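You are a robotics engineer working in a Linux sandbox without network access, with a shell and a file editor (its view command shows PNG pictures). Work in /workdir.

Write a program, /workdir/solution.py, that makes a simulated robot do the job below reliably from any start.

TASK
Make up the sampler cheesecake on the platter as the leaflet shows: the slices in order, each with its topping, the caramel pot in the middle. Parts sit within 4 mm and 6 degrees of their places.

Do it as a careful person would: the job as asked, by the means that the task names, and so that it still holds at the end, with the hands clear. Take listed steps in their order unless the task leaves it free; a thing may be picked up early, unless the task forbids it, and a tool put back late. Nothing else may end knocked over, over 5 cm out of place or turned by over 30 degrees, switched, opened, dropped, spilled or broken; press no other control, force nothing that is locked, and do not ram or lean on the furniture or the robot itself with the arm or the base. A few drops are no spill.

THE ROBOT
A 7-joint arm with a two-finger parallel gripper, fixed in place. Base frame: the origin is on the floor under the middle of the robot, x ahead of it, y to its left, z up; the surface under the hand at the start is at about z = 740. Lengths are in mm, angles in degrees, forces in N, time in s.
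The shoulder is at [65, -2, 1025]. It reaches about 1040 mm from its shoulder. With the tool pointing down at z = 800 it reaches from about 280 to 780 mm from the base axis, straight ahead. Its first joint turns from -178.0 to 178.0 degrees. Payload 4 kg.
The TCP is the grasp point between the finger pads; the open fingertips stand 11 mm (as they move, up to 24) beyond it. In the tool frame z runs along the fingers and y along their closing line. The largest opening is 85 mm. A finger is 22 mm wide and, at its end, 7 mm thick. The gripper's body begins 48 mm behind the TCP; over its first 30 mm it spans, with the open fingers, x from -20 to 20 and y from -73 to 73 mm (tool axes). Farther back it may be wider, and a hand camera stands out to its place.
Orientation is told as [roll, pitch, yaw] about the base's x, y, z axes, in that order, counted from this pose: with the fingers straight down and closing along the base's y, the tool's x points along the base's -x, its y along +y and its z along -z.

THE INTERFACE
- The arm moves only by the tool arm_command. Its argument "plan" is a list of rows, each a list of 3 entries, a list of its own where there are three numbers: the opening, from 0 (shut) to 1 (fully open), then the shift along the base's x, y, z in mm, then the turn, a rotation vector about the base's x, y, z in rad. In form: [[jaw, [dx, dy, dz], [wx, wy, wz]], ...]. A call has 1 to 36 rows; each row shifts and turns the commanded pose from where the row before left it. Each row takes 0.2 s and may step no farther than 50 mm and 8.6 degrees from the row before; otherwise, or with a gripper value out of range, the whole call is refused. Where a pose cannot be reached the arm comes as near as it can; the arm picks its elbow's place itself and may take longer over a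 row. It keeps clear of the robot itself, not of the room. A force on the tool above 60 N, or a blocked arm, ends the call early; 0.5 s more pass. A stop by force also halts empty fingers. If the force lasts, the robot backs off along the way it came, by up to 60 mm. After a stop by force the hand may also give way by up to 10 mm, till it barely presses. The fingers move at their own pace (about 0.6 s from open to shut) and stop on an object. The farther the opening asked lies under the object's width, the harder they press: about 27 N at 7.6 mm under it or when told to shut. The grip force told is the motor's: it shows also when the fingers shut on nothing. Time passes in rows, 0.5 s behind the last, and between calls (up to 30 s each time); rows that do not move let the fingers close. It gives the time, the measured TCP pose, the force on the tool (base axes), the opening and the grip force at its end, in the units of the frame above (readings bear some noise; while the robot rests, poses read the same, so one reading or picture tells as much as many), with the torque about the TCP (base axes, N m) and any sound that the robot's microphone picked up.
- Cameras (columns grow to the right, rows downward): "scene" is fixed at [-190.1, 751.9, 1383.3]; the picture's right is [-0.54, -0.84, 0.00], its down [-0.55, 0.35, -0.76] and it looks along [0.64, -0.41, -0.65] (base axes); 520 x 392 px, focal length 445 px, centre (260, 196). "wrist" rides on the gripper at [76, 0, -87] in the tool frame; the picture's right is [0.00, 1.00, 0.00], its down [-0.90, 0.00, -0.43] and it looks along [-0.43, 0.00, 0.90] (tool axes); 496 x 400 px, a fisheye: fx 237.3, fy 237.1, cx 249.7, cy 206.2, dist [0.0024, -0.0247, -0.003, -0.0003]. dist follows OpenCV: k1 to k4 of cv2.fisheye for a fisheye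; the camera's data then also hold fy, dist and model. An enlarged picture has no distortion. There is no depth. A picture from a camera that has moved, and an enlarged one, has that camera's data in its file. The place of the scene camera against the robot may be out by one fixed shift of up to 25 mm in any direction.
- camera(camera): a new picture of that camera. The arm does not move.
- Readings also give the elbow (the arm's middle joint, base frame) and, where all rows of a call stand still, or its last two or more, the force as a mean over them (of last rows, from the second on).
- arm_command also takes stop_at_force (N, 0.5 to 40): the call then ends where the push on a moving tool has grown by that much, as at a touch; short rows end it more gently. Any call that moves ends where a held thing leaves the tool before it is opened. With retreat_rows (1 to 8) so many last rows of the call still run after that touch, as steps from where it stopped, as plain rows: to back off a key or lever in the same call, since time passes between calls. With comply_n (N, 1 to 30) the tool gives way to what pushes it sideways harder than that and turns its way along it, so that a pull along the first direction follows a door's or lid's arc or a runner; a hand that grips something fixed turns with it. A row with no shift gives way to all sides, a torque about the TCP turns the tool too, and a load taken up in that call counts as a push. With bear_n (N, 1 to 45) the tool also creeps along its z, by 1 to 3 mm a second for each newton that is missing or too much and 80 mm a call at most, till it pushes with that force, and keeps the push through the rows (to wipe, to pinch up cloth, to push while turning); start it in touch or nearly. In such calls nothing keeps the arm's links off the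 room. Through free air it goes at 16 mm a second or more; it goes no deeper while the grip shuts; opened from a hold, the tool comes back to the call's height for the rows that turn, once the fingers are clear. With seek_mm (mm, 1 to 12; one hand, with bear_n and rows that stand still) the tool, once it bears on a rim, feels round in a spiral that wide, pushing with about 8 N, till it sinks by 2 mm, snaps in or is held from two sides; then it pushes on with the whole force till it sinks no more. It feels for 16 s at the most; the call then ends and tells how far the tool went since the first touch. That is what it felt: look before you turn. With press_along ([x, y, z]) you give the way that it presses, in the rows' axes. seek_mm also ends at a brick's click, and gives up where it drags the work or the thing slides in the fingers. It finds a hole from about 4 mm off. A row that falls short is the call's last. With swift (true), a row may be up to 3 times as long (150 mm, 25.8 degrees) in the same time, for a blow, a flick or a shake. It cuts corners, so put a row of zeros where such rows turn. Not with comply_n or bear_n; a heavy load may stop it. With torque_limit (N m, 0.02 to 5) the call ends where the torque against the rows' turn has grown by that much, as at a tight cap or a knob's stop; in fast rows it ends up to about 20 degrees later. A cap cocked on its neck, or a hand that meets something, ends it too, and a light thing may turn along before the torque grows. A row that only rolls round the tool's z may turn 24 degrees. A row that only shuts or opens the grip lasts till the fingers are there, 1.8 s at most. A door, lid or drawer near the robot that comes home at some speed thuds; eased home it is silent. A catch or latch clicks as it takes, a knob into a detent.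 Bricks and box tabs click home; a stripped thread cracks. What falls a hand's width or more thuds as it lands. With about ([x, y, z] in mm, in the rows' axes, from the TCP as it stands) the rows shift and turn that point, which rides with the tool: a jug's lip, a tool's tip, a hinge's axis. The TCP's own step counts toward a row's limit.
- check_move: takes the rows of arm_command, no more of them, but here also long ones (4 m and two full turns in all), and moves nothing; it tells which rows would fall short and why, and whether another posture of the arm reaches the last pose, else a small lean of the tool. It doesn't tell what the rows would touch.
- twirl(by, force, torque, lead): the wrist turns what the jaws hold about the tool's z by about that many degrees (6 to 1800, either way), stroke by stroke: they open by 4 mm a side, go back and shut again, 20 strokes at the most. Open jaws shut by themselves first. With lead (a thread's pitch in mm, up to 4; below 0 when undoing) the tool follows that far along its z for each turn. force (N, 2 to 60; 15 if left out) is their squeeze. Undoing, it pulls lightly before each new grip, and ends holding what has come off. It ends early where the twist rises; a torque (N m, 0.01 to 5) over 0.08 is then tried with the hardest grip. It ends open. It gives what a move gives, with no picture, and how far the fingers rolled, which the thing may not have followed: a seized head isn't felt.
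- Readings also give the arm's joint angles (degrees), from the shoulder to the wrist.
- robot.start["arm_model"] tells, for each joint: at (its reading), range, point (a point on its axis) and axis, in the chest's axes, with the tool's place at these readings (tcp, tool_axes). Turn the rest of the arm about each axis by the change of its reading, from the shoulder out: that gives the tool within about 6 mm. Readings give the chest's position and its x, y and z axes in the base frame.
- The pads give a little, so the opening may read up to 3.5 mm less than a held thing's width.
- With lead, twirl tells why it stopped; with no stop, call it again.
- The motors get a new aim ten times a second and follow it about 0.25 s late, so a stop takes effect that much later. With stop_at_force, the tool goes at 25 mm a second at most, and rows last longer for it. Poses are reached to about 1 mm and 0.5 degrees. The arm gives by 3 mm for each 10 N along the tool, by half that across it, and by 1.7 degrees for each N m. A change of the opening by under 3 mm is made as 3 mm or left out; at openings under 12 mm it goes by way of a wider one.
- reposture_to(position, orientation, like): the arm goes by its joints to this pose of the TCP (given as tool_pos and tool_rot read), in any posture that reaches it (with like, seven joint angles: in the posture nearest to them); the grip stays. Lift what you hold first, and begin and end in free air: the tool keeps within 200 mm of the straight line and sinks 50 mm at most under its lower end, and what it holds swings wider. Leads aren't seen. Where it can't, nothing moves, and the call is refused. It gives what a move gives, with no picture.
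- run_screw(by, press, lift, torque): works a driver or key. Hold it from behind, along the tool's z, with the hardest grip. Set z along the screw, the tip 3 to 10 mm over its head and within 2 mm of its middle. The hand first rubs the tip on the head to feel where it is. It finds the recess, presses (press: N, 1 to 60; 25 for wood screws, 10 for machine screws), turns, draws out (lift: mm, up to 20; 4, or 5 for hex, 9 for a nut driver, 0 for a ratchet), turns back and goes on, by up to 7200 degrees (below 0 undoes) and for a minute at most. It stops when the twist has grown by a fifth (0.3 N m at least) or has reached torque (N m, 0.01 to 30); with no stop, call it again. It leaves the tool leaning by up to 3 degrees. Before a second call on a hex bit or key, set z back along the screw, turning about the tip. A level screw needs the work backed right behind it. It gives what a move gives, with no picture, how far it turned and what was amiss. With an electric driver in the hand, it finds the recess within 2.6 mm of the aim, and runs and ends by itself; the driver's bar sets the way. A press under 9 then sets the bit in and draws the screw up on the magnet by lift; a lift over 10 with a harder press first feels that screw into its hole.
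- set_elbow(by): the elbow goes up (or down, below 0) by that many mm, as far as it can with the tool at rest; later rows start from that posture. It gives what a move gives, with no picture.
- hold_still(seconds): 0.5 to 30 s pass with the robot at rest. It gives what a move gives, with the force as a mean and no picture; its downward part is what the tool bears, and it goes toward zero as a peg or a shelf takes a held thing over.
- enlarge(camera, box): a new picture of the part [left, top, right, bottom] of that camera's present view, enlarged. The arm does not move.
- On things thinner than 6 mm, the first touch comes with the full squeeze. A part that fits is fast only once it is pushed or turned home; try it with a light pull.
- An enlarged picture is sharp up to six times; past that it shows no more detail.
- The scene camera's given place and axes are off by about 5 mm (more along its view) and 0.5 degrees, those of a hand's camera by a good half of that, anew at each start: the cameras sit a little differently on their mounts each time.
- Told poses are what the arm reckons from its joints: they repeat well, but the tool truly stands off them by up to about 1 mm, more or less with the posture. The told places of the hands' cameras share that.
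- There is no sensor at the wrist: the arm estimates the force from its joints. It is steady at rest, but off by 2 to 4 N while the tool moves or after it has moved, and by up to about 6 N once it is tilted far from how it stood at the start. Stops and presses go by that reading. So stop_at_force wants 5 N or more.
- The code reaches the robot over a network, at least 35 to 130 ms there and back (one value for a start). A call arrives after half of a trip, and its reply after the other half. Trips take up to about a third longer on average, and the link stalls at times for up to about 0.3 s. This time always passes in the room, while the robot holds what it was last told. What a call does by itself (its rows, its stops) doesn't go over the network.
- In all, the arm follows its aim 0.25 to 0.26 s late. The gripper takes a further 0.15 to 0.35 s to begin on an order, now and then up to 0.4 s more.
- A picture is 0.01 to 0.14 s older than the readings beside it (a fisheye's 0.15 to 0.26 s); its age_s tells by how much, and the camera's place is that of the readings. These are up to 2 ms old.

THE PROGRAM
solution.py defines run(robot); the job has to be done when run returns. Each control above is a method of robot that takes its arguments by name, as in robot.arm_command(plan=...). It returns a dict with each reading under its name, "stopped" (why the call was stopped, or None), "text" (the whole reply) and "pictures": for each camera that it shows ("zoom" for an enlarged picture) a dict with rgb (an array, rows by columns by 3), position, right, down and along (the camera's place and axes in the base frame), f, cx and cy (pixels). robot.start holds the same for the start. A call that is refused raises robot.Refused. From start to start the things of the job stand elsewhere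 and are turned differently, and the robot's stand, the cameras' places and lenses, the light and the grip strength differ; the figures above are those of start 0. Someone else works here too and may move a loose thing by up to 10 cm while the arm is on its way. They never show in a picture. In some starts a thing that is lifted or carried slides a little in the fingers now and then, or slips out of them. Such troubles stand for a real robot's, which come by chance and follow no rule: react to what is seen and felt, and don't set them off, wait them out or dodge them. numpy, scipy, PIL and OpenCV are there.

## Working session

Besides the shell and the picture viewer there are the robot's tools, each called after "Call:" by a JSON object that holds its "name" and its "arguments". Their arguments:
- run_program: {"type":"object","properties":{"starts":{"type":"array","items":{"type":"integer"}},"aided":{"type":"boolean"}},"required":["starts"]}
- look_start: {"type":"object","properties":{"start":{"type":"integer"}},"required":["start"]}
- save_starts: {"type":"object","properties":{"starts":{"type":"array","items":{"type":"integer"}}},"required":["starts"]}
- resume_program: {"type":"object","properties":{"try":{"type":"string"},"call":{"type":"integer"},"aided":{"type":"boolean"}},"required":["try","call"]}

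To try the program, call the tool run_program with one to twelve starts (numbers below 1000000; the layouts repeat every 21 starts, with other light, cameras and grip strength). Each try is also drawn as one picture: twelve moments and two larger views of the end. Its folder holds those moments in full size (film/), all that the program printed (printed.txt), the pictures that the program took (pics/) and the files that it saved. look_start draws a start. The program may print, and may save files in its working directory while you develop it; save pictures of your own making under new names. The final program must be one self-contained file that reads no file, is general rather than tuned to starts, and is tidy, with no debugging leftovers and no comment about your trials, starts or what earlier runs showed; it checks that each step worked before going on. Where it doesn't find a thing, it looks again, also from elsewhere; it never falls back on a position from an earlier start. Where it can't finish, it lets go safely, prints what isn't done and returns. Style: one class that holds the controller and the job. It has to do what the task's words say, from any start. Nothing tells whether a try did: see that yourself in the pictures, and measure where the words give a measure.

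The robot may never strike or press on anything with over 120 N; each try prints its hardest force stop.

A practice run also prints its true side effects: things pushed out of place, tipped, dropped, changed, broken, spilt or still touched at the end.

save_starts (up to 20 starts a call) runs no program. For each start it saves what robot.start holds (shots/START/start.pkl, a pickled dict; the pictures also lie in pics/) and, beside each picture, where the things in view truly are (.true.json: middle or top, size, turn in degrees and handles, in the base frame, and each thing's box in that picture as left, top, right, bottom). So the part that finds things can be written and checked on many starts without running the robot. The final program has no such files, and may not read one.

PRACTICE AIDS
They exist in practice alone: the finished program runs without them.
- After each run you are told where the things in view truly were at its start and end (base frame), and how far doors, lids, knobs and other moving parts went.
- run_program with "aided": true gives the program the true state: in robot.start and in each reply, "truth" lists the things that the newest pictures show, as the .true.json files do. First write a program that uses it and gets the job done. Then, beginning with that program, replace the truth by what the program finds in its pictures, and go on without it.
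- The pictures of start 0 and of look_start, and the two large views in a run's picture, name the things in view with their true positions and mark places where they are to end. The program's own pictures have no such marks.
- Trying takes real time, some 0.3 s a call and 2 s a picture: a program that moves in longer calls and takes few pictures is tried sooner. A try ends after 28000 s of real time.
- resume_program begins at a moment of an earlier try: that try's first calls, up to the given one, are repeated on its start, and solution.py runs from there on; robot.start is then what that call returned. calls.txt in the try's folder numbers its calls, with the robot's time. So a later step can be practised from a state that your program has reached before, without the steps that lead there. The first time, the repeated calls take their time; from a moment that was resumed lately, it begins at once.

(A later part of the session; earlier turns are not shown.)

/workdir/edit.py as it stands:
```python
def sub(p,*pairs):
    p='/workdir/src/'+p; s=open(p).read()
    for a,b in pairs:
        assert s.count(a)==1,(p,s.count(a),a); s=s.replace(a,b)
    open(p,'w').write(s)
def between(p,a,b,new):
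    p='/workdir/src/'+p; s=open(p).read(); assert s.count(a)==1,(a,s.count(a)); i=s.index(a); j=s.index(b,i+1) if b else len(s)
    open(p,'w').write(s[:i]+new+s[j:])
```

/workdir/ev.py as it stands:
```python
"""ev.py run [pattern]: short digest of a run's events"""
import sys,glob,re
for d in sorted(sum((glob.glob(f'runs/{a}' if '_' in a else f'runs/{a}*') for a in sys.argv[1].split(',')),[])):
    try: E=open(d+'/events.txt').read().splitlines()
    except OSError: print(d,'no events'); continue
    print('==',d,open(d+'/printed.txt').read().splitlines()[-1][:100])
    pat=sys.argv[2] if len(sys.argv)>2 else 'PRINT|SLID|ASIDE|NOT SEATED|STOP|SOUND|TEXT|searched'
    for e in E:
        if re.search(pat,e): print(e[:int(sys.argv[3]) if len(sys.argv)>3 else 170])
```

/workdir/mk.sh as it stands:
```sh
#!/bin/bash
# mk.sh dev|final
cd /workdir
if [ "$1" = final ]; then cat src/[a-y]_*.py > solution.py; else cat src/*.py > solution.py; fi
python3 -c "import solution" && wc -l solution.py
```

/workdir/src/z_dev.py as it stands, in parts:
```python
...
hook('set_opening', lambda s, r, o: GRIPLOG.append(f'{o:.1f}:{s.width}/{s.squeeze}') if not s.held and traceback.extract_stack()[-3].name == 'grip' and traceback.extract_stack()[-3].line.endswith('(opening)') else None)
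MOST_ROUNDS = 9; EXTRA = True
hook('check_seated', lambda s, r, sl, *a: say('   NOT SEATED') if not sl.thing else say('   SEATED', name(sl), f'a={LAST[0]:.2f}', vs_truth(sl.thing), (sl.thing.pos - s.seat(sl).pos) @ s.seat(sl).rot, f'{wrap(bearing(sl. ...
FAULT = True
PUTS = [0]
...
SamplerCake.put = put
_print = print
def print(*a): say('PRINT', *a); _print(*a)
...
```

Call:
{"name": "run_program", "arguments": {"starts": [112,114,118,120], "aided": true}}

```text
start 112: the program ran to its end; ended at 1299 s after 708 calls; force stops 0; side effects: none; picture: runs/028_start112/film.png
truly, at the start (base frame, mm): ribbed platter middle [476.0, 335.0, 748.0], turned -139.0 degrees; strawberry cheesecake slice middle [460.0, 552.0, 771.0], turned 166.0 degrees; lemon cheesecake slice middle [198.0, 446.0, 771.0], turned 138.0 degrees; chocolate cheesecake slice middle [440.0, 646.0, 769.0], turned 127.0 degrees; blackberry cheesecake slice middle [340.0, 444.0, 771.0], turned -9.0 degrees; strawberry cheesecake slice middle [386.0, 703.0, 767.0], turned -69.0 degrees; lemon cheesecake slice middle [259.0, 640.0, 761.0], turned -33.0 degrees; chocolate cheesecake slice middle [244.0, 353.0, 771.0], turned 4.0 degrees; blackberry cheesecake slice middle [322.0, 576.0, 771.0], turned 170.0 degrees; strawberry middle [760.0, 313.0, 763.0], turned -73.0 degrees; meringue middle [602.0, 188.0, 763.0], turned 83.0 degrees; truffle middle [457.0, 193.0, 750.0], turned 52.0 degrees; blackberry middle [630.0, 40.0, 761.0], turned 169.0 degrees; strawberry middle [766.0, 237.0, 763.0], turned 93.0 degrees; meringue middle [619.0, -16.0, 753.0], turned -132.0 degrees; truffle middle [662.0, 112.0, 761.0], turned -68.0 degrees
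truly, at the end (base frame, mm): ribbed platter middle [476.0, 335.0, 748.0], turned -139.0 degrees; strawberry cheesecake slice middle [440.0, 376.0, 773.0], turned 132.0 degrees; lemon cheesecake slice middle [532.0, 331.0, 773.0], turned -3.0 degrees; chocolate cheesecake slice middle [517.0, 371.0, 773.0], turned 41.0 degrees; blackberry cheesecake slice middle [473.0, 280.0, 773.0], turned -93.0 degrees; strawberry cheesecake slice middle [514.0, 294.0, 773.0], turned -49.0 degrees; lemon cheesecake slice middle [422.0, 338.0, 773.0], turned 177.0 degrees; chocolate cheesecake slice middle [435.0, 298.0, 773.0], turned -139.0 degrees; blackberry cheesecake slice middle [479.0, 390.0, 773.0], turned 87.0 degrees; strawberry middle [516.0, 289.0, 801.0], turned -67.0 degrees; meringue middle [537.0, 331.0, 801.0], turned 84.0 degrees; truffle middle [432.0, 294.0, 799.0], turned 4.0 degrees; blackberry middle [480.0, 394.0, 799.0], turned -152.0 degrees; strawberry middle [437.0, 379.0, 801.0], turned 112.0 degrees; meringue middle [417.0, 339.0, 801.0], turned -149.0 degrees; truffle middle [522.0, 374.0, 799.0], turned -48.0 degrees
Looking again, as the platter isn't where it was.
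Looking again, as the platter isn't where it was.
Looking again, as the platter isn't where it was.
Looking again, as the platter isn't where it was.
The cheesecake is made up.
seated 17 pictures 262 real 1032s cpu 174s

start 114: the program ran to its end; ended at 1199 s after 658 calls; force stops 0; side effects: none; picture: runs/028_start114/film.png
truly, at the start (base frame, mm): ribbed platter middle [464.0, 401.0, 748.0], turned -45.0 degrees; strawberry cheesecake slice middle [251.0, 467.0, 771.0], turned -101.0 degrees; lemon cheesecake slice middle [125.0, 495.0, 771.0], turned 158.0 degrees; chocolate cheesecake slice middle [362.0, 691.0, 771.0], turned -94.0 degrees; blackberry cheesecake slice middle [343.0, 564.0, 771.0], turned -114.0 degrees; strawberry cheesecake slice middle [246.0, 626.0, 771.0], turned -137.0 degrees; lemon cheesecake slice middle [413.0, 607.0, 771.0], turned 135.0 degrees; chocolate cheesecake slice middle [199.0, 402.0, 771.0], turned -43.0 degrees; blackberry cheesecake slice middle [223.0, 550.0, 771.0], turned 135.0 degrees; strawberry middle [592.0, 185.0, 763.0], turned 29.0 degrees; meringue middle [687.0, 80.0, 753.0], turned 53.0 degrees; truffle middle [619.0, 17.0, 751.0], turned 98.0 degrees; blackberry middle [525.0, 67.0, 750.0], turned 112.0 degrees; strawberry middle [560.0, 222.0, 763.0], turned -77.0 degrees; meringue middle [452.0, 189.0, 763.0], turned -174.0 degrees; truffle middle [682.0, 216.0, 761.0], turned -133.0 degrees
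truly, at the end (base frame, mm): ribbed platter middle [464.0, 401.0, 748.0], turned -45.0 degrees; strawberry cheesecake slice middle [425.0, 441.0, 773.0], turned 135.0 degrees; lemon cheesecake slice middle [408.0, 402.0, 773.0], turned 180.0 degrees; chocolate cheesecake slice middle [502.0, 439.0, 773.0], turned 45.0 degrees; blackberry cheesecake slice middle [464.0, 347.0, 773.0], turned -90.0 degrees; strawberry cheesecake slice middle [503.0, 362.0, 773.0], turned -45.0 degrees; lemon cheesecake slice middle [519.0, 401.0, 773.0], turned 0.0 degrees; chocolate cheesecake slice middle [425.0, 362.0, 773.0], turned -135.0 degrees; blackberry cheesecake slice middle [464.0, 456.0, 773.0], turned 90.0 degrees; strawberry middle [506.0, 359.0, 801.0], turned 40.0 degrees; meringue middle [524.0, 401.0, 801.0], turned 65.0 degrees; truffle middle [421.0, 359.0, 799.0], turned 128.0 degrees; blackberry middle [465.0, 342.0, 799.0], turned -59.0 degrees; strawberry middle [421.0, 444.0, 801.0], turned -45.0 degrees; meringue middle [404.0, 402.0, 801.0], turned -138.0 degrees; truffle middle [505.0, 442.0, 799.0], turned -122.0 degrees
Looking again, as the platter isn't where it was.
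Looking again, as the platter isn't where it was.
Looking again, as the platter isn't where it was.
Looking again, as the platter isn't where it was.
The cheesecake is made up.
seated 17 pictures 253 real 972s cpu 174s

start 118: the program ran to its end; ended at 1309 s after 733 calls; force stops 0; side effects: none; picture: runs/028_start118/film.png
truly, at the start (base frame, mm): ribbed platter middle [501.0, 424.0, 748.0], turned -42.0 degrees; strawberry cheesecake slice middle [327.0, 514.0, 771.0], turned 135.0 degrees; lemon cheesecake slice middle [183.0, 547.0, 771.0], turned 44.0 degrees; chocolate cheesecake slice middle [347.0, 729.0, 771.0], turned -123.0 degrees; blackberry cheesecake slice middle [389.0, 576.0, 771.0], turned 135.0 degrees; strawberry cheesecake slice middle [297.0, 658.0, 771.0], turned 76.0 degrees; lemon cheesecake slice middle [469.0, 607.0, 771.0], turned -25.0 degrees; chocolate cheesecake slice middle [284.0, 427.0, 771.0], turned -166.0 degrees; blackberry cheesecake slice middle [260.0, 580.0, 771.0], turned 135.0 degrees; strawberry middle [747.0, 356.0, 763.0], turned 128.0 degrees; meringue middle [705.0, 119.0, 748.0], turned 20.0 degrees; truffle middle [577.0, 101.0, 751.0], turned 144.0 degrees; blackberry middle [695.0, 40.0, 751.0], turned 44.0 degrees; strawberry middle [731.0, 240.0, 763.0], turned -33.0 degrees; meringue middle [470.0, 229.0, 753.0], turned 48.0 degrees; truffle middle [763.0, 163.0, 751.0], turned -121.0 degrees
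truly, at the end (base frame, mm): ribbed platter middle [501.0, 424.0, 748.0], turned -42.0 degrees; strawberry cheesecake slice middle [461.0, 461.0, 773.0], turned 137.0 degrees; lemon cheesecake slice middle [446.0, 422.0, 773.0], turned -177.0 degrees; chocolate cheesecake slice middle [538.0, 465.0, 773.0], turned 48.0 degrees; blackberry cheesecake slice middle [504.0, 369.0, 773.0], turned -87.0 degrees; strawberry cheesecake slice middle [543.0, 388.0, 773.0], turned -43.0 degrees; lemon cheesecake slice middle [557.0, 427.0, 773.0], turned 3.0 degrees; chocolate cheesecake slice middle [464.0, 384.0, 773.0], turned -132.0 degrees; blackberry cheesecake slice middle [498.0, 479.0, 773.0], turned 93.0 degrees; strawberry middle [457.0, 464.0, 801.0], turned 159.0 degrees; meringue middle [560.0, 428.0, 801.0], turned -89.0 degrees; truffle middle [542.0, 469.0, 799.0], turned 132.0 degrees; blackberry middle [498.0, 484.0, 799.0], turned 50.0 degrees; strawberry middle [547.0, 385.0, 801.0], turned -37.0 degrees; meringue middle [441.0, 422.0, 801.0], turned 127.0 degrees; truffle middle [461.0, 381.0, 799.0], turned -89.0 degrees
Looking again, as the platter isn't where it was.
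Looking again, as the platter isn't where it was.
Looking again, as the platter isn't where it was.
Looking again, as the platter isn't where it was.
The cheesecake is made up.
seated 17 pictures 273 real 1037s cpu 170s

start 120: the program ran to its end; ended at 1420 s after 784 calls; force stops 0; side effects: none; picture: runs/028_start120/film.png
truly, at the start (base frame, mm): ribbed platter middle [484.0, 486.0, 748.0], turned -46.0 degrees; strawberry cheesecake slice middle [306.0, 526.0, 771.0], turned 134.0 degrees; lemon cheesecake slice middle [151.0, 531.0, 771.0], turned -1.0 degrees; chocolate cheesecake slice middle [385.0, 751.0, 771.0], turned -94.0 degrees; blackberry cheesecake slice middle [368.0, 587.0, 771.0], turned 59.0 degrees; strawberry cheesecake slice middle [253.0, 713.0, 771.0], turned 90.0 degrees; lemon cheesecake slice middle [156.0, 663.0, 765.0], turned -40.0 degrees; chocolate cheesecake slice middle [199.0, 444.0, 767.0], turned 15.0 degrees; blackberry cheesecake slice middle [225.0, 619.0, 771.0], turned 134.0 degrees; strawberry middle [643.0, 351.0, 763.0], turned 163.0 degrees; meringue middle [694.0, 260.0, 763.0], turned 137.0 degrees; truffle middle [439.0, 274.0, 751.0], turned 8.0 degrees; blackberry middle [524.0, 209.0, 761.0], turned 7.0 degrees; strawberry middle [696.0, 198.0, 753.0], turned -55.0 degrees; meringue middle [579.0, 90.0, 753.0], turned 26.0 degrees; truffle middle [738.0, 229.0, 750.0], turned -116.0 degrees
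truly, at the end (base frame, mm): ribbed platter middle [484.0, 486.0, 748.0], turned -46.0 degrees; strawberry cheesecake slice middle [445.0, 526.0, 773.0], turned 133.0 degrees; lemon cheesecake slice middle [428.0, 487.0, 773.0], turned 178.0 degrees; chocolate cheesecake slice middle [524.0, 524.0, 773.0], turned 43.0 degrees; blackberry cheesecake slice middle [484.0, 541.0, 773.0], turned 89.0 degrees; strawberry cheesecake slice middle [522.0, 445.0, 773.0], turned -47.0 degrees; lemon cheesecake slice middle [538.0, 484.0, 773.0], turned -1.0 degrees; chocolate cheesecake slice middle [443.0, 448.0, 773.0], turned -136.0 degrees; blackberry cheesecake slice middle [483.0, 431.0, 773.0], turned -91.0 degrees; strawberry middle [442.0, 530.0, 801.0], turned 178.0 degrees; meringue middle [543.0, 483.0, 801.0], turned 162.0 degrees; truffle middle [528.0, 528.0, 799.0], turned 77.0 degrees; blackberry middle [484.0, 426.0, 799.0], turned 36.0 degrees; strawberry middle [526.0, 441.0, 801.0], turned 35.0 degrees; meringue middle [423.0, 487.0, 801.0], turned 39.0 degrees; truffle middle [440.0, 445.0, 799.0], turned 142.0 degrees
Looking again, as the platter isn't where it was.
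Looking again, as the platter isn't where it was.
Looking again, as the platter isn't where it was.
Looking again, as the platter isn't where it was.
Looking again, as the arm stopped: stopped in row 7: the held thing left the tool; the commanded pose is now the measured one.
The cheesecake is made up.
seated 17 pictures 285 real 1115s cpu 189s
```

```bash
cd /workdir && python3 chk.py 028 | cut -c1-90; grep -hE 'BELIEF|\] platter' runs/028_start{112,120}/events.txt | cut -c1-120; grep -B7 -A22 'PRINT.*left the tool' runs/028_start120/events.txt | grep -v 'SEATED' | cut -c1-150; python3 ev.py 025,027,028 'left the tool' 60 | grep -c STOP
```

```text
028_start112 OK 15 [2.1 1.  0. ] [] aside 3 spikes [] [t387] platter isn't where it was.; 
028_start114 OK 15 [2. 0. 0.] [] aside 1 spikes [] [t312] platter isn't where it was.; [t4
028_start118 OK 15 [1.8 1.  0. ] [] aside 4 spikes [] [t315] platter isn't where it was.; 
028_start120 OK 15 [2.2 1.  0. ] [] aside 3 spikes [] [t321] platter isn't where it was.; 
[171 p73 t324] BELIEF SHIFT [-6.2  5.1  0. ] 3.038958857018738
[213 p86 t401] platter [477.2 334.6 740. ] d=[ 1.2 -0.4  0.5] tilt 0/0 dyaw 0.5
[249 p100 t471] BELIEF SHIFT [-14.9  -1.9   0. ] -8.760112440391572
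[261 p106 t488] platter [477.1 334.4 740. ] d=[ 1.1 -0.6  0.5] tilt 0/0 dyaw 0.7
[330 p130 t624] BELIEF SHIFT [ -6.8 -29.2   0. ] -1.9166951736583009
[348 p138 t651] platter [477.4 334.4 740. ] d=[ 1.4 -0.6  0.5] tilt 0/0 dyaw 0.8
[431 p165 t803] BELIEF SHIFT [-17.6  24.3   0. ] 0.002715322661734021
[443 p171 t821] platter [477.4 334.4 740. ] d=[ 1.4 -0.6  0.5] tilt 0/0 dyaw 0.9
[658 p238 t1206] platter [477.3 334.3 740. ] d=[ 1.3 -0.7  0.5] tilt 0/0 dyaw 0.9
[167 p73 t312] BELIEF SHIFT [-7.5 -2.8  0. ] 7.083765721080521
[185 p80 t340] platter [483.8 486.  740. ] d=[-0.2 -0.   0.5] tilt 0/0 dyaw -0.5
[248 p99 t453] BELIEF SHIFT [-6.   5.2  0. ] 12.933736789854652
[262 p105 t475] platter [483.9 486.  740. ] d=[-0.1  0.   0.5] tilt 0/0 dyaw -0.4
[360 p134 t650] BELIEF SHIFT [0.8 8.  0. ] -7.177682357300405
[372 p140 t672] platter [483.7 486.1 740. ] d=[-0.3  0.1  0.5] tilt 0/0 dyaw -0.3
[446 p164 t799] BELIEF SHIFT [ -6.8 -13.4   0. ] 3.974358092497525
[462 p170 t828] platter [483.9 486.2 740. ] d=[-0.1  0.2  0.5] tilt 0/0 dyaw -0.2
[512 p188 t916] platter [483.7 486.3 740. ] d=[-0.3  0.3  0.5] tilt 0/0 dyaw -0.2
[734 p261 t1332] platter [483.8 486.  740. ] d=[-0.2 -0.   0.5] tilt 0/0 dyaw -0.2
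[487 p181 t871]    confirm platter [-0.1 -0.2] 0.0 a=0.81 d=[-0.2 -0.1  0.5] tilt 0/0 dyaw -0.2
[495 p182 t882] hold caramel pot slant 18 pos [-13.9  -0.   56.4] polar [769.7 184.9] lean 18
[497 p183 t891]    confirm caramel pot [-0.4 -0. ] 0.0 a=0.68 no truth
[499 p184 t895]    confirm caramel pot [0.3 0.1] 0.0 a=0.68 no truth
[500 p184 t897]    grip 55.0 ['50.0:55.0/21.2']
[501 p184 t899] STOP stopped in row 7: the held thing left the tool; the commanded pose is now the measured one [-0.4, -1.0, -0.6] 49.9 0.0
[501 p184 t899] PRINT Looking again, as the arm stopped: stopped in row 7: the held thing left the tool; the commanded pose is now the measured one.
[512 p188 t916] platter [483.7 486.3 740. ] d=[-0.3  0.3  0.5] tilt 0/0 dyaw -0.2
[538 p200 t954] inspect caramel pot [747.4 357.9 748.5] tilt 0 z 750.0 0.79 no truth
[538 p200 t954] survey 9 right -44.8 wall 489
[538 p200 t954] hold caramel pot slant 18 pos [-13.9   0.   56.4] polar [769.5 170.7] lean 18
[540 p201 t963]    confirm caramel pot [-0.1  0.1] 0.0 a=0.67 no truth
[542 p202 t967]    confirm caramel pot [-0.2 -0.2] 0.0 a=0.70 no truth
[543 p202 t969]    grip 55.0 ['50.0:55.0/22.1']
[544 p202 t971]    goal seat polar [641.2 176. ] lean 18
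[546 p203 t975]    in hand  a=0.77 55.0 21.1 no truth
[547 p204 t975]    confirm platter [0.4 0.1] 0.0 a=0.82 d=[0.1 0.3 0.5] tilt 0/0 dyaw -0.2
[552 p205 t983] hold truffle slant 0 pos [ 5.   0.  30.8] polar [465.5 119.2] lean 0
[556 p206 t992]    confirm truffle [-0.4 -0.1] 0.0 a=0.82 d=[ 0.1 -0.4 -0.4] tilt 0/0 
[558 p207 t996]    confirm truffle [0.1 0.2] 0.0 a=0.88 d=[ 0.2 -0.2 -0.4] tilt 0/0 
5
```

```bash
cd /workdir && python3 - <<'E'
from edit import *
between('z_dev.py','FAULT = True','_print = print','')
sub('z_dev.py',('EXTRA = True','EXTRA = False'))
E
./mk.sh dev; df -h /workdir | tail -1; du -sh runs
```

```text
1499 solution.py
/dev/vda        252G  6.2G   75G   8% /
4.8G	runs
```

Call:
{"name": "run_program", "arguments": {"starts": [201,202,203,204,205,206,207,208,209,210,211,212], "aided": true}}

```text
start 201: the program ran to its end; ended at 1103 s after 587 calls; force stops 0; side effects: none; picture: runs/029_start201/film.png
truly, at the start (base frame, mm): ribbed platter middle [555.0, 408.0, 748.0], turned 140.0 degrees; strawberry cheesecake slice middle [325.0, 448.0, 771.0], turned 135.0 degrees; lemon cheesecake slice middle [214.0, 445.0, 771.0], turned 104.0 degrees; chocolate cheesecake slice middle [392.0, 702.0, 767.0], turned -148.0 degrees; blackberry cheesecake slice middle [373.0, 526.0, 771.0], turned -30.0 degrees; strawberry cheesecake slice middle [320.0, 576.0, 771.0], turned 135.0 degrees; lemon cheesecake slice middle [448.0, 571.0, 771.0], turned 135.0 degrees; chocolate cheesecake slice middle [284.0, 360.0, 771.0], turned 103.0 degrees; blackberry cheesecake slice middle [258.0, 514.0, 771.0], turned 135.0 degrees; strawberry middle [767.0, 211.0, 763.0], turned -97.0 degrees; meringue middle [643.0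, 222.0, 763.0], turned 25.0 degrees; truffle middle [484.0, 188.0, 751.0], turned -56.0 degrees; blackberry middle [681.0, 8.0, 751.0], turned 152.0 degrees; strawberry middle [591.0, 231.0, 763.0], turned -27.0 degrees; meringue middle [585.0, 4.0, 750.0], turned -45.0 degrees; truffle middle [730.0, 123.0, 761.0], turned 169.0 degrees
truly, at the end (base frame, mm): ribbed platter middle [555.0, 408.0, 748.0], turned 140.0 degrees; strawberry cheesecake slice middle [597.0, 373.0, 773.0], turned -39.0 degrees; lemon cheesecake slice middle [500.0, 403.0, 773.0], turned -174.0 degrees; chocolate cheesecake slice middle [591.0, 450.0, 773.0], turned 51.0 degrees; blackberry cheesecake slice middle [550.0, 462.0, 773.0], turned 95.0 degrees; strawberry cheesecake slice middle [513.0, 443.0, 773.0], turned 140.0 degrees; lemon cheesecake slice middle [610.0, 413.0, 773.0], turned 5.0 degrees; chocolate cheesecake slice middle [520.0, 365.0, 773.0], turned -129.0 degrees; blackberry cheesecake slice middle [560.0, 353.0, 773.0], turned -85.0 degrees; strawberry middle [509.0, 446.0, 801.0], turned -39.0 degrees; meringue middle [615.0, 414.0, 801.0], turned 26.0 degrees; truffle middle [517.0, 361.0, 799.0], turned 14.0 degrees; blackberry middle [550.0, 467.0, 799.0], turned 162.0 degrees; strawberry middle [600.0, 370.0, 801.0], turned -17.0 degrees; meringue middle [495.0, 402.0, 801.0], turned -20.0 degrees; truffle middle [593.0, 454.0, 799.0], turned -173.0 degrees
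Looking again, as the blackberry slice isn't where it was.
The cheesecake is made up.
seated 17 pictures 201 real 1111s cpu 147s

start 202: the program ran to its end; ended at 959 s after 501 calls; force stops 0; side effects: none; picture: runs/029_start202/film.png
truly, at the start (base frame, mm): ribbed platter middle [501.0, 424.0, 748.0], turned -42.0 degrees; strawberry cheesecake slice middle [327.0, 514.0, 771.0], turned 135.0 degrees; lemon cheesecake slice middle [183.0, 547.0, 771.0], turned 44.0 degrees; chocolate cheesecake slice middle [347.0, 729.0, 771.0], turned -123.0 degrees; blackberry cheesecake slice middle [389.0, 576.0, 771.0], turned 135.0 degrees; strawberry cheesecake slice middle [297.0, 658.0, 771.0], turned 76.0 degrees; lemon cheesecake slice middle [469.0, 607.0, 771.0], turned -25.0 degrees; chocolate cheesecake slice middle [284.0, 427.0, 771.0], turned -166.0 degrees; blackberry cheesecake slice middle [260.0, 580.0, 771.0], turned 135.0 degrees; strawberry middle [747.0, 356.0, 763.0], turned 128.0 degrees; meringue middle [705.0, 119.0, 748.0], turned 20.0 degrees; truffle middle [577.0, 101.0, 751.0], turned 144.0 degrees; blackberry middle [695.0, 40.0, 751.0], turned 44.0 degrees; strawberry middle [731.0, 240.0, 763.0], turned -33.0 degrees; meringue middle [470.0, 229.0, 753.0], turned 48.0 degrees; truffle middle [763.0, 163.0, 751.0], turned -121.0 degrees
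truly, at the end (base frame, mm): ribbed platter middle [501.0, 424.0, 748.0], turned -42.0 degrees; strawberry cheesecake slice middle [543.0, 387.0, 773.0], turned -43.0 degrees; lemon cheesecake slice middle [446.0, 421.0, 773.0], turned -177.0 degrees; chocolate cheesecake slice middle [538.0, 465.0, 773.0], turned 48.0 degrees; blackberry cheesecake slice middle [504.0, 370.0, 773.0], turned -87.0 degrees; strawberry cheesecake slice middle [461.0, 461.0, 773.0], turned 138.0 degrees; lemon cheesecake slice middle [556.0, 426.0, 773.0], turned 3.0 degrees; chocolate cheesecake slice middle [464.0, 384.0, 773.0], turned -132.0 degrees; blackberry cheesecake slice middle [499.0, 478.0, 773.0], turned 93.0 degrees; strawberry middle [546.0, 384.0, 801.0], turned 117.0 degrees; meringue middle [562.0, 427.0, 801.0], turned -86.0 degrees; truffle middle [542.0, 468.0, 799.0], turned 144.0 degrees; blackberry middle [499.0, 483.0, 799.0], turned 68.0 degrees; strawberry middle [457.0, 465.0, 801.0], turned -5.0 degrees; meringue middle [441.0, 421.0, 801.0], turned 124.0 degrees; truffle middle [461.0, 381.0, 799.0], turned -64.0 degrees
The cheesecake is made up.
seated 17 pictures 179 real 985s cpu 123s

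start 203: the program ran to its end; ended at 831 s after 445 calls; force stops 0; side effects: none; picture: runs/029_start203/film.png
truly, at the start (base frame, mm): ribbed platter middle [484.0, 395.0, 748.0], turned -47.0 degrees; strawberry cheesecake slice middle [157.0, 597.0, 765.0], turned 13.0 degrees; lemon cheesecake slice middle [197.0, 523.0, 771.0], turned 135.0 degrees; chocolate cheesecake slice middle [371.0, 760.0, 771.0], turned 106.0 degrees; blackberry cheesecake slice middle [399.0, 557.0, 771.0], turned 124.0 degrees; strawberry cheesecake slice middle [285.0, 678.0, 771.0], turned -44.0 degrees; lemon cheesecake slice middle [313.0, 513.0, 771.0], turned -55.0 degrees; chocolate cheesecake slice middle [246.0, 439.0, 771.0], turned 103.0 degrees; blackberry cheesecake slice middle [258.0, 585.0, 771.0], turned 135.0 degrees; strawberry middle [598.0, 307.0, 763.0], turned -110.0 degrees; meringue middle [734.0, 232.0, 763.0], turned 25.0 degrees; truffle middle [455.0, 223.0, 751.0], turned -5.0 degrees; blackberry middle [610.0, 51.0, 750.0], turned 159.0 degrees; strawberry middle [731.0, 341.0, 763.0], turned -153.0 degrees; meringue middle [554.0, 143.0, 763.0], turned 84.0 degrees; truffle middle [694.0, 110.0, 751.0], turned 38.0 degrees
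truly, at the end (base frame, mm): ribbed platter middle [484.0, 395.0, 748.0], turned -47.0 degrees; strawberry cheesecake slice middle [521.0, 355.0, 773.0], turned -46.0 degrees; lemon cheesecake slice middle [540.0, 393.0, 773.0], turned -2.0 degrees; chocolate cheesecake slice middle [524.0, 433.0, 773.0], turned 43.0 degrees; blackberry cheesecake slice middle [483.0, 339.0, 773.0], turned -92.0 degrees; strawberry cheesecake slice middle [445.0, 435.0, 773.0], turned 134.0 degrees; lemon cheesecake slice middle [429.0, 397.0, 773.0], turned 178.0 degrees; chocolate cheesecake slice middle [444.0, 358.0, 773.0], turned -136.0 degrees; blackberry cheesecake slice middle [485.0, 450.0, 773.0], turned 89.0 degrees; strawberry middle [524.0, 352.0, 801.0], turned -92.0 degrees; meringue middle [545.0, 393.0, 801.0], turned 22.0 degrees; truffle middle [441.0, 355.0, 799.0], turned 23.0 degrees; blackberry middle [483.0, 334.0, 799.0], turned 3.0 degrees; strawberry middle [441.0, 438.0, 801.0], turned -159.0 degrees; meringue middle [424.0, 397.0, 801.0], turned 109.0 degrees; truffle middle [528.0, 437.0, 799.0], turned 72.0 degrees
The cheesecake is made up.
seated 17 pictures 160 real 874s cpu 110s

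start 204: the program ran to its end; ended at 968 s after 524 calls; force stops 0; side effects: none; picture: runs/029_start204/film.png
truly, at the start (base frame, mm): ribbed platter middle [484.0, 486.0, 748.0], turned -46.0 degrees; strawberry cheesecake slice middle [306.0, 526.0, 771.0], turned 134.0 degrees; lemon cheesecake slice middle [151.0, 531.0, 771.0], turned -1.0 degrees; chocolate cheesecake slice middle [385.0, 751.0, 771.0], turned -94.0 degrees; blackberry cheesecake slice middle [368.0, 587.0, 771.0], turned 59.0 degrees; strawberry cheesecake slice middle [253.0, 713.0, 771.0], turned 90.0 degrees; lemon cheesecake slice middle [156.0, 663.0, 765.0], turned -40.0 degrees; chocolate cheesecake slice middle [199.0, 444.0, 767.0], turned 15.0 degrees; blackberry cheesecake slice middle [225.0, 619.0, 771.0], turned 134.0 degrees; strawberry middle [643.0, 351.0, 763.0], turned 163.0 degrees; meringue middle [694.0, 260.0, 763.0], turned 137.0 degrees; truffle middle [439.0, 274.0, 751.0], turned 8.0 degrees; blackberry middle [524.0, 209.0, 761.0], turned 7.0 degrees; strawberry middle [696.0, 198.0, 753.0], turned -55.0 degrees; meringue middle [579.0, 90.0, 753.0], turned 26.0 degrees; truffle middle [738.0, 229.0, 750.0], turned -116.0 degrees
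truly, at the end (base frame, mm): ribbed platter middle [484.0, 486.0, 748.0], turned -46.0 degrees; strawberry cheesecake slice middle [446.0, 526.0, 773.0], turned 133.0 degrees; lemon cheesecake slice middle [428.0, 488.0, 773.0], turned 179.0 degrees; chocolate cheesecake slice middle [523.0, 524.0, 773.0], turned 43.0 degrees; blackberry cheesecake slice middle [485.0, 541.0, 773.0], turned 89.0 degrees; strawberry cheesecake slice middle [521.0, 446.0, 773.0], turned -47.0 degrees; lemon cheesecake slice middle [538.0, 485.0, 773.0], turned -1.0 degrees; chocolate cheesecake slice middle [443.0, 449.0, 773.0], turned -137.0 degrees; blackberry cheesecake slice middle [482.0, 431.0, 773.0], turned -91.0 degrees; strawberry middle [442.0, 531.0, 801.0], turned 179.0 degrees; meringue middle [543.0, 485.0, 801.0], turned 174.0 degrees; truffle middle [526.0, 529.0, 799.0], turned 122.0 degrees; blackberry middle [486.0, 547.0, 799.0], turned 42.0 degrees; strawberry middle [526.0, 443.0, 801.0], turned 36.0 degrees; meringue middle [423.0, 488.0, 801.0], turned 25.0 degrees; truffle middle [440.0, 445.0, 799.0], turned -91.0 degrees
The cheesecake is made up.
seated 17 pictures 179 real 1006s cpu 130s

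start 205: the program ran to its end; ended at 1043 s after 559 calls; force stops 0; side effects: none; picture: runs/029_start205/film.png
truly, at the start (base frame, mm): ribbed platter middle [463.0, 322.0, 748.0], turned -45.0 degrees; strawberry cheesecake slice middle [353.0, 419.0, 771.0], turned -168.0 degrees; lemon cheesecake slice middle [145.0, 407.0, 771.0], turned 66.0 degrees; chocolate cheesecake slice middle [333.0, 642.0, 771.0], turned 28.0 degrees; blackberry cheesecake slice middle [165.0, 547.0, 761.0], turned -44.0 degrees; strawberry cheesecake slice middle [263.0, 562.0, 771.0], turned -66.0 degrees; lemon cheesecake slice middle [386.0, 527.0, 771.0], turned 69.0 degrees; chocolate cheesecake slice middle [195.0, 334.0, 771.0], turned 105.0 degrees; blackberry cheesecake slice middle [223.0, 479.0, 771.0], turned 135.0 degrees; strawberry middle [689.0, 28.0, 750.0], turned -14.0 degrees; meringue middle [607.0, 161.0, 763.0], turned -10.0 degrees; truffle middle [457.0, 102.0, 761.0], turned -93.0 degrees; blackberry middle [540.0, -11.0, 751.0], turned 176.0 degrees; strawberry middle [713.0, 201.0, 763.0], turned -75.0 degrees; meringue middle [463.0, 160.0, 750.0], turned -135.0 degrees; truffle middle [648.0, 279.0, 761.0], turned -157.0 degrees
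truly, at the end (base frame, mm): ribbed platter middle [463.0, 322.0, 748.0], turned -45.0 degrees; strawberry cheesecake slice middle [424.0, 361.0, 773.0], turned 135.0 degrees; lemon cheesecake slice middle [517.0, 322.0, 773.0], turned 0.0 degrees; chocolate cheesecake slice middle [501.0, 361.0, 773.0], turned 45.0 degrees; blackberry cheesecake slice middle [463.0, 267.0, 773.0], turned -90.0 degrees; strawberry cheesecake slice middle [502.0, 283.0, 773.0], turned -45.0 degrees; lemon cheesecake slice middle [407.0, 321.0, 773.0], turned -180.0 degrees; chocolate cheesecake slice middle [424.0, 283.0, 773.0], turned -134.0 degrees; blackberry cheesecake slice middle [463.0, 377.0, 773.0], turned 90.0 degrees; strawberry middle [505.0, 280.0, 801.0], turned 120.0 degrees; meringue middle [523.0, 321.0, 801.0], turned 19.0 degrees; truffle middle [505.0, 365.0, 799.0], turned -62.0 degrees; blackberry middle [464.0, 382.0, 799.0], turned 166.0 degrees; strawberry middle [420.0, 365.0, 801.0], turned -51.0 degrees; meringue middle [402.0, 321.0, 801.0], turned 108.0 degrees; truffle middle [421.0, 280.0, 799.0], turned -155.0 degrees
Looking again, as the lemon slice isn't where it was.
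The cheesecake is made up.
seated 17 pictures 196 real 1092s cpu 157s

start 206: the program ran to its end; ended at 929 s after 509 calls; force stops 0; side effects: none; picture: runs/029_start206/film.png
truly, at the start (base frame, mm): ribbed platter middle [518.0, 309.0, 748.0], turned 125.0 degrees; strawberry cheesecake slice middle [481.0, 542.0, 771.0], turned 39.0 degrees; lemon cheesecake slice middle [236.0, 417.0, 771.0], turned 136.0 degrees; chocolate cheesecake slice middle [417.0, 606.0, 771.0], turned 136.0 degrees; blackberry cheesecake slice middle [424.0, 478.0, 771.0], turned 136.0 degrees; strawberry cheesecake slice middle [368.0, 551.0, 771.0], turned 131.0 degrees; lemon cheesecake slice middle [346.0, 663.0, 761.0], turned -7.0 degrees; chocolate cheesecake slice middle [305.0, 328.0, 771.0], turned -174.0 degrees; blackberry cheesecake slice middle [316.0, 457.0, 771.0], turned 130.0 degrees; strawberry middle [748.0, 119.0, 763.0], turned 6.0 degrees; meringue middle [798.0, 93.0, 753.0], turned 54.0 degrees; truffle middle [519.0, 28.0, 750.0], turned 4.0 degrees; blackberry middle [502.0, 129.0, 751.0], turned 23.0 degrees; strawberry middle [731.0, 28.0, 753.0], turned -149.0 degrees; meringue middle [703.0, -21.0, 753.0], turned 175.0 degrees; truffle middle [701.0, 258.0, 761.0], turned -154.0 degrees
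truly, at the end (base frame, mm): ribbed platter middle [518.0, 309.0, 748.0], turned 125.0 degrees; strawberry cheesecake slice middle [550.0, 265.0, 773.0], turned -55.0 degrees; lemon cheesecake slice middle [464.0, 318.0, 773.0], turned 171.0 degrees; chocolate cheesecake slice middle [563.0, 341.0, 773.0], turned 36.0 degrees; blackberry cheesecake slice middle [509.0, 255.0, 773.0], turned -99.0 degrees; strawberry cheesecake slice middle [486.0, 354.0, 773.0], turned 125.0 degrees; lemon cheesecake slice middle [572.0, 300.0, 773.0], turned -10.0 degrees; chocolate cheesecake slice middle [473.0, 277.0, 773.0], turned -144.0 degrees; blackberry cheesecake slice middle [528.0, 363.0, 773.0], turned 80.0 degrees; strawberry middle [483.0, 358.0, 801.0], turned 26.0 degrees; meringue middle [460.0, 318.0, 801.0], turned 90.0 degrees; truffle middle [469.0, 275.0, 799.0], turned 129.0 degrees; blackberry middle [510.0, 250.0, 799.0], turned 59.0 degrees; strawberry middle [553.0, 260.0, 801.0], turned -69.0 degrees; meringue middle [578.0, 299.0, 801.0], turned -132.0 degrees; truffle middle [568.0, 343.0, 799.0], turned -144.0 degrees
Looking again, as the caramel pot isn't where it was.
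The cheesecake is made up.
seated 17 pictures 184 real 969s cpu 125s

start 207: the program ran to its end; ended at 965 s after 514 calls; force stops 0; side effects: none; picture: runs/029_start207/film.png
truly, at the start (base frame, mm): ribbed platter middle [500.0, 303.0, 748.0], turned -51.0 degrees; strawberry cheesecake slice middle [318.0, 393.0, 771.0], turned 141.0 degrees; lemon cheesecake slice middle [232.0, 417.0, 771.0], turned 135.0 degrees; chocolate cheesecake slice middle [400.0, 609.0, 771.0], turned -147.0 degrees; blackberry cheesecake slice middle [438.0, 494.0, 771.0], turned 62.0 degrees; strawberry cheesecake slice middle [355.0, 541.0, 771.0], turned 135.0 degrees; lemon cheesecake slice middle [309.0, 641.0, 761.0], turned -25.0 degrees; chocolate cheesecake slice middle [260.0, 315.0, 767.0], turned -150.0 degrees; blackberry cheesecake slice middle [294.0, 479.0, 771.0], turned 135.0 degrees; strawberry middle [666.0, 117.0, 763.0], turned 113.0 degrees; meringue middle [730.0, 173.0, 763.0], turned 39.0 degrees; truffle middle [497.0, 170.0, 751.0], turned 33.0 degrees; blackberry middle [696.0, -41.0, 751.0], turned -80.0 degrees; strawberry middle [744.0, 130.0, 763.0], turned 161.0 degrees; meringue middle [556.0, 45.0, 753.0], turned 35.0 degrees; truffle middle [814.0, 199.0, 761.0], turned -154.0 degrees
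truly, at the end (base frame, mm): ribbed platter middle [500.0, 303.0, 748.0], turned -51.0 degrees; strawberry cheesecake slice middle [465.0, 346.0, 773.0], turned 130.0 degrees; lemon cheesecake slice middle [444.0, 308.0, 773.0], turned 174.0 degrees; chocolate cheesecake slice middle [457.0, 267.0, 773.0], turned -141.0 degrees; blackberry cheesecake slice middle [505.0, 358.0, 773.0], turned 85.0 degrees; strawberry cheesecake slice middle [535.0, 260.0, 773.0], turned -50.0 degrees; lemon cheesecake slice middle [555.0, 297.0, 773.0], turned -6.0 degrees; chocolate cheesecake slice middle [542.0, 337.0, 773.0], turned 40.0 degrees; blackberry cheesecake slice middle [494.0, 248.0, 773.0], turned -96.0 degrees; strawberry middle [538.0, 256.0, 801.0], turned 120.0 degrees; meringue middle [559.0, 297.0, 801.0], turned 67.0 degrees; truffle middle [453.0, 265.0, 799.0], turned 143.0 degrees; blackberry middle [494.0, 244.0, 799.0], turned -52.0 degrees; strawberry middle [462.0, 350.0, 801.0], turned -165.0 degrees; meringue middle [438.0, 309.0, 801.0], turned 82.0 degrees; truffle middle [544.0, 341.0, 799.0], turned -110.0 degrees
Looking again, as the meringue isn't where it was.
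The cheesecake is made up.
seated 17 pictures 185 real 995s cpu 129s

start 208: the program ran to its end; ended at 882 s after 478 calls; force stops 0; side effects: none; picture: runs/029_start208/film.png
truly, at the start (base frame, mm): ribbed platter middle [542.0, 308.0, 748.0], turned -44.0 degrees; strawberry cheesecake slice middle [451.0, 463.0, 771.0], turned -104.0 degrees; lemon cheesecake slice middle [208.0, 406.0, 771.0], turned -22.0 degrees; chocolate cheesecake slice middle [468.0, 600.0, 771.0], turned 169.0 degrees; blackberry cheesecake slice middle [309.0, 611.0, 761.0], turned -140.0 degrees; strawberry cheesecake slice middle [355.0, 541.0, 771.0], turned 135.0 degrees; lemon cheesecake slice middle [236.0, 533.0, 765.0], turned 15.0 degrees; chocolate cheesecake slice middle [323.0, 281.0, 767.0], turned 88.0 degrees; blackberry cheesecake slice middle [304.0, 451.0, 771.0], turned -42.0 degrees; strawberry middle [803.0, 167.0, 763.0], turned 118.0 degrees; meringue middle [745.0, 105.0, 763.0], turned 114.0 degrees; truffle middle [620.0, -19.0, 751.0], turned -88.0 degrees; blackberry middle [552.0, 48.0, 750.0], turned -42.0 degrees; strawberry middle [693.0, 246.0, 763.0], turned -163.0 degrees; meringue middle [571.0, 111.0, 763.0], turned 97.0 degrees; truffle middle [610.0, 131.0, 761.0], turned 71.0 degrees
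truly, at the end (base frame, mm): ribbed platter middle [542.0, 308.0, 748.0], turned -44.0 degrees; strawberry cheesecake slice middle [501.0, 346.0, 773.0], turned 137.0 degrees; lemon cheesecake slice middle [487.0, 307.0, 773.0], turned -178.0 degrees; chocolate cheesecake slice middle [579.0, 348.0, 773.0], turned 46.0 degrees; blackberry cheesecake slice middle [540.0, 363.0, 773.0], turned 91.0 degrees; strawberry cheesecake slice middle [581.0, 270.0, 773.0], turned -43.0 degrees; lemon cheesecake slice middle [596.0, 310.0, 773.0], turned 1.0 degrees; chocolate cheesecake slice middle [503.0, 268.0, 773.0], turned -134.0 degrees; blackberry cheesecake slice middle [543.0, 254.0, 773.0], turned -88.0 degrees; strawberry middle [498.0, 350.0, 801.0], turned 165.0 degrees; meringue middle [601.0, 311.0, 801.0], turned 147.0 degrees; truffle middle [500.0, 265.0, 799.0], turned -93.0 degrees; blackberry middle [544.0, 249.0, 799.0], turned 59.0 degrees; strawberry middle [585.0, 267.0, 801.0], turned -144.0 degrees; meringue middle [482.0, 307.0, 801.0], turned 129.0 degrees; truffle middle [583.0, 352.0, 799.0], turned 107.0 degrees
The cheesecake is made up.
seated 17 pictures 167 real 938s cpu 120s

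start 209: the program ran to its end; ended at 960 s after 527 calls; force stops 0; side effects: none; picture: runs/029_start209/film.png
truly, at the start (base frame, mm): ribbed platter middle [499.0, 286.0, 748.0], turned -45.0 degrees; strawberry cheesecake slice middle [325.0, 377.0, 771.0], turned 135.0 degrees; lemon cheesecake slice middle [177.0, 362.0, 771.0], turned -128.0 degrees; chocolate cheesecake slice middle [375.0, 614.0, 771.0], turned 153.0 degrees; blackberry cheesecake slice middle [417.0, 404.0, 771.0], turned 122.0 degrees; strawberry cheesecake slice middle [328.0, 516.0, 771.0], turned -147.0 degrees; lemon cheesecake slice middle [472.0, 476.0, 771.0], turned -16.0 degrees; chocolate cheesecake slice middle [253.0, 321.0, 771.0], turned -175.0 degrees; blackberry cheesecake slice middle [258.0, 444.0, 771.0], turned 135.0 degrees; strawberry middle [753.0, 239.0, 763.0], turned -34.0 degrees; meringue middle [562.0, 115.0, 763.0], turned 76.0 degrees; truffle middle [546.0, 69.0, 761.0], turned -137.0 degrees; blackberry middle [596.0, -81.0, 750.0], turned -46.0 degrees; strawberry middle [757.0, 141.0, 763.0], turned -100.0 degrees; meringue middle [658.0, -33.0, 763.0], turned 169.0 degrees; truffle middle [693.0, 131.0, 761.0], turned 104.0 degrees
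truly, at the end (base frame, mm): ribbed platter middle [499.0, 286.0, 748.0], turned -45.0 degrees; strawberry cheesecake slice middle [537.0, 247.0, 773.0], turned -45.0 degrees; lemon cheesecake slice middle [444.0, 287.0, 773.0], turned -180.0 degrees; chocolate cheesecake slice middle [537.0, 325.0, 773.0], turned 46.0 degrees; blackberry cheesecake slice middle [499.0, 341.0, 773.0], turned 90.0 degrees; strawberry cheesecake slice middle [460.0, 325.0, 773.0], turned 135.0 degrees; lemon cheesecake slice middle [554.0, 286.0, 773.0], turned 0.0 degrees; chocolate cheesecake slice middle [460.0, 247.0, 773.0], turned -134.0 degrees; blackberry cheesecake slice middle [498.0, 231.0, 773.0], turned -90.0 degrees; strawberry middle [455.0, 329.0, 801.0], turned -21.0 degrees; meringue middle [559.0, 286.0, 801.0], turned 105.0 degrees; truffle middle [541.0, 328.0, 799.0], turned -106.0 degrees; blackberry middle [500.0, 346.0, 799.0], turned 56.0 degrees; strawberry middle [540.0, 243.0, 801.0], turned -83.0 degrees; meringue middle [438.0, 286.0, 801.0], turned -151.0 degrees; truffle middle [457.0, 244.0, 799.0], turned 128.0 degrees
Looking again, as the arm stopped: stopped in row 7: the held thing left the tool; the commanded pose is now the measured one.
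The cheesecake is made up.
seated 17 pictures 185 real 1000s cpu 135s

start 210: the program ran to its end; ended at 987 s after 524 calls; force stops 0; side effects: none; picture: runs/029_start210/film.png
truly, at the start (base frame, mm): ribbed platter middle [464.0, 384.0, 748.0], turned -41.0 degrees; strawberry cheesecake slice middle [302.0, 449.0, 771.0], turned -116.0 degrees; lemon cheesecake slice middle [112.0, 502.0, 771.0], turned -170.0 degrees; chocolate cheesecake slice middle [324.0, 719.0, 771.0], turned 163.0 degrees; blackberry cheesecake slice middle [169.0, 613.0, 761.0], turned 102.0 degrees; strawberry cheesecake slice middle [285.0, 611.0, 771.0], turned 135.0 degrees; lemon cheesecake slice middle [413.0, 607.0, 771.0], turned 135.0 degrees; chocolate cheesecake slice middle [157.0, 414.0, 767.0], turned 125.0 degrees; blackberry cheesecake slice middle [214.0, 536.0, 771.0], turned -77.0 degrees; strawberry middle [666.0, 72.0, 753.0], turned -161.0 degrees; meringue middle [735.0, 299.0, 763.0], turned -55.0 degrees; truffle middle [428.0, 238.0, 750.0], turned -153.0 degrees; blackberry middle [540.0, 156.0, 761.0], turned 118.0 degrees; strawberry middle [716.0, 125.0, 753.0], turned -39.0 degrees; meringue middle [611.0, 45.0, 753.0], turned -42.0 degrees; truffle middle [598.0, 303.0, 761.0], turned -102.0 degrees
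truly, at the end (base frame, mm): ribbed platter middle [464.0, 384.0, 748.0], turned -41.0 degrees; strawberry cheesecake slice middle [422.0, 419.0, 773.0], turned 139.0 degrees; lemon cheesecake slice middle [409.0, 379.0, 773.0], turned -176.0 degrees; chocolate cheesecake slice middle [428.0, 342.0, 773.0], turned -131.0 degrees; blackberry cheesecake slice middle [467.0, 328.0, 773.0], turned -86.0 degrees; strawberry cheesecake slice middle [506.0, 348.0, 773.0], turned -41.0 degrees; lemon cheesecake slice middle [518.0, 388.0, 773.0], turned 5.0 degrees; chocolate cheesecake slice middle [500.0, 425.0, 773.0], turned 49.0 degrees; blackberry cheesecake slice middle [459.0, 438.0, 773.0], turned 94.0 degrees; strawberry middle [510.0, 344.0, 801.0], turned -124.0 degrees; meringue middle [523.0, 388.0, 801.0], turned -33.0 degrees; truffle middle [426.0, 338.0, 799.0], turned -7.0 degrees; blackberry middle [459.0, 443.0, 799.0], turned 154.0 degrees; strawberry middle [418.0, 422.0, 801.0], turned -6.0 degrees; meringue middle [404.0, 379.0, 801.0], turned 46.0 degrees; truffle middle [503.0, 429.0, 799.0], turned -73.0 degrees
Looking again, as the strawberry slice is out of the fingers.
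The cheesecake is made up.
seated 17 pictures 184 real 994s cpu 137s

start 211: the program ran to its end; ended at 1000 s after 514 calls; force stops 0; side effects: none; picture: runs/029_start211/film.png
truly, at the start (base frame, mm): ribbed platter middle [509.0, 364.0, 748.0], turned -50.0 degrees; strawberry cheesecake slice middle [418.0, 509.0, 771.0], turned 9.0 degrees; lemon cheesecake slice middle [170.0, 461.0, 771.0], turned 16.0 degrees; chocolate cheesecake slice middle [374.0, 665.0, 771.0], turned -160.0 degrees; blackberry cheesecake slice middle [248.0, 635.0, 761.0], turned 13.0 degrees; strawberry cheesecake slice middle [352.0, 572.0, 771.0], turned -155.0 degrees; lemon cheesecake slice middle [457.0, 586.0, 771.0], turned 137.0 degrees; chocolate cheesecake slice middle [253.0, 372.0, 771.0], turned -88.0 degrees; blackberry cheesecake slice middle [269.0, 523.0, 771.0], turned 137.0 degrees; meringue middle [605.0, 199.0, 763.0], turned -118.0 degrees; truffle middle [549.0, 87.0, 761.0], turned 89.0 degrees; blackberry middle [567.0, -17.0, 750.0], turned 133.0 degrees; strawberry middle [749.0, 107.0, 753.0], turned -166.0 degrees; meringue middle [476.0, 169.0, 753.0], turned 81.0 degrees; truffle middle [699.0, 148.0, 761.0], turned -177.0 degrees; blackberry middle [801.0, 118.0, 750.0], turned -123.0 degrees
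truly, at the end (base frame, mm): ribbed platter middle [509.0, 364.0, 748.0], turned -50.0 degrees; strawberry cheesecake slice middle [474.0, 405.0, 773.0], turned 130.0 degrees; lemon cheesecake slice middle [454.0, 369.0, 773.0], turned 175.0 degrees; chocolate cheesecake slice middle [551.0, 399.0, 773.0], turned 40.0 degrees; blackberry cheesecake slice middle [514.0, 418.0, 773.0], turned 85.0 degrees; strawberry cheesecake slice middle [544.0, 322.0, 773.0], turned -50.0 degrees; lemon cheesecake slice middle [564.0, 359.0, 773.0], turned -5.0 degrees; chocolate cheesecake slice middle [467.0, 328.0, 773.0], turned -140.0 degrees; blackberry cheesecake slice middle [505.0, 309.0, 773.0], turned -95.0 degrees; strawberry middle [471.0, 410.0, 801.0], turned 2.0 degrees; meringue middle [568.0, 359.0, 801.0], turned -90.0 degrees; truffle middle [464.0, 326.0, 799.0], turned 111.0 degrees; blackberry middle [505.0, 304.0, 799.0], turned -120.0 degrees; strawberry middle [547.0, 318.0, 801.0], turned -83.0 degrees; meringue middle [449.0, 371.0, 801.0], turned 162.0 degrees; truffle middle [555.0, 402.0, 799.0], turned -137.0 degrees
The cheesecake is made up.
seated 17 pictures 172 real 992s cpu 123s

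start 212: the program ran to its end; ended at 867 s after 468 calls; force stops 0; side effects: none; picture: runs/029_start212/film.png
truly, at the start (base frame, mm): ribbed platter middle [532.0, 313.0, 748.0], turned 43.0 degrees; strawberry cheesecake slice middle [325.0, 377.0, 771.0], turned 135.0 degrees; lemon cheesecake slice middle [180.0, 408.0, 771.0], turned 154.0 degrees; chocolate cheesecake slice middle [383.0, 615.0, 771.0], turned -36.0 degrees; blackberry cheesecake slice middle [387.0, 439.0, 771.0], turned 135.0 degrees; strawberry cheesecake slice middle [320.0, 505.0, 771.0], turned 135.0 degrees; lemon cheesecake slice middle [460.0, 513.0, 771.0], turned -127.0 degrees; chocolate cheesecake slice middle [255.0, 278.0, 771.0], turned 79.0 degrees; blackberry cheesecake slice middle [234.0, 473.0, 771.0], turned 129.0 degrees; strawberry middle [720.0, 253.0, 763.0], turned -39.0 degrees; meringue middle [706.0, 89.0, 763.0], turned -123.0 degrees; truffle middle [564.0, 47.0, 761.0], turned 34.0 degrees; blackberry middle [507.0, 60.0, 761.0], turned 159.0 degrees; strawberry middle [619.0, 125.0, 763.0], turned -96.0 degrees; meringue middle [668.0, -41.0, 753.0], turned 133.0 degrees; truffle middle [748.0, 150.0, 761.0], turned 43.0 degrees
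truly, at the end (base frame, mm): ribbed platter middle [532.0, 313.0, 748.0], turned 43.0 degrees; strawberry cheesecake slice middle [569.0, 273.0, 773.0], turned -47.0 degrees; lemon cheesecake slice middle [587.0, 311.0, 773.0], turned -2.0 degrees; chocolate cheesecake slice middle [572.0, 351.0, 773.0], turned 43.0 degrees; blackberry cheesecake slice middle [534.0, 368.0, 773.0], turned 88.0 degrees; strawberry cheesecake slice middle [495.0, 353.0, 773.0], turned 133.0 degrees; lemon cheesecake slice middle [478.0, 315.0, 773.0], turned 178.0 degrees; chocolate cheesecake slice middle [492.0, 275.0, 773.0], turned -137.0 degrees; blackberry cheesecake slice middle [530.0, 257.0, 773.0], turned -92.0 degrees; strawberry middle [491.0, 356.0, 801.0], turned -29.0 degrees; meringue middle [592.0, 311.0, 801.0], turned -104.0 degrees; truffle middle [576.0, 354.0, 799.0], turned 57.0 degrees; blackberry middle [535.0, 373.0, 799.0], turned -164.0 degrees; strawberry middle [573.0, 269.0, 801.0], turned -95.0 degrees; meringue middle [473.0, 314.0, 801.0], turned -145.0 degrees; truffle middle [488.0, 272.0, 799.0], turned 68.0 degrees
The cheesecake is made up.
seated 17 pictures 161 real 932s cpu 121s
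```

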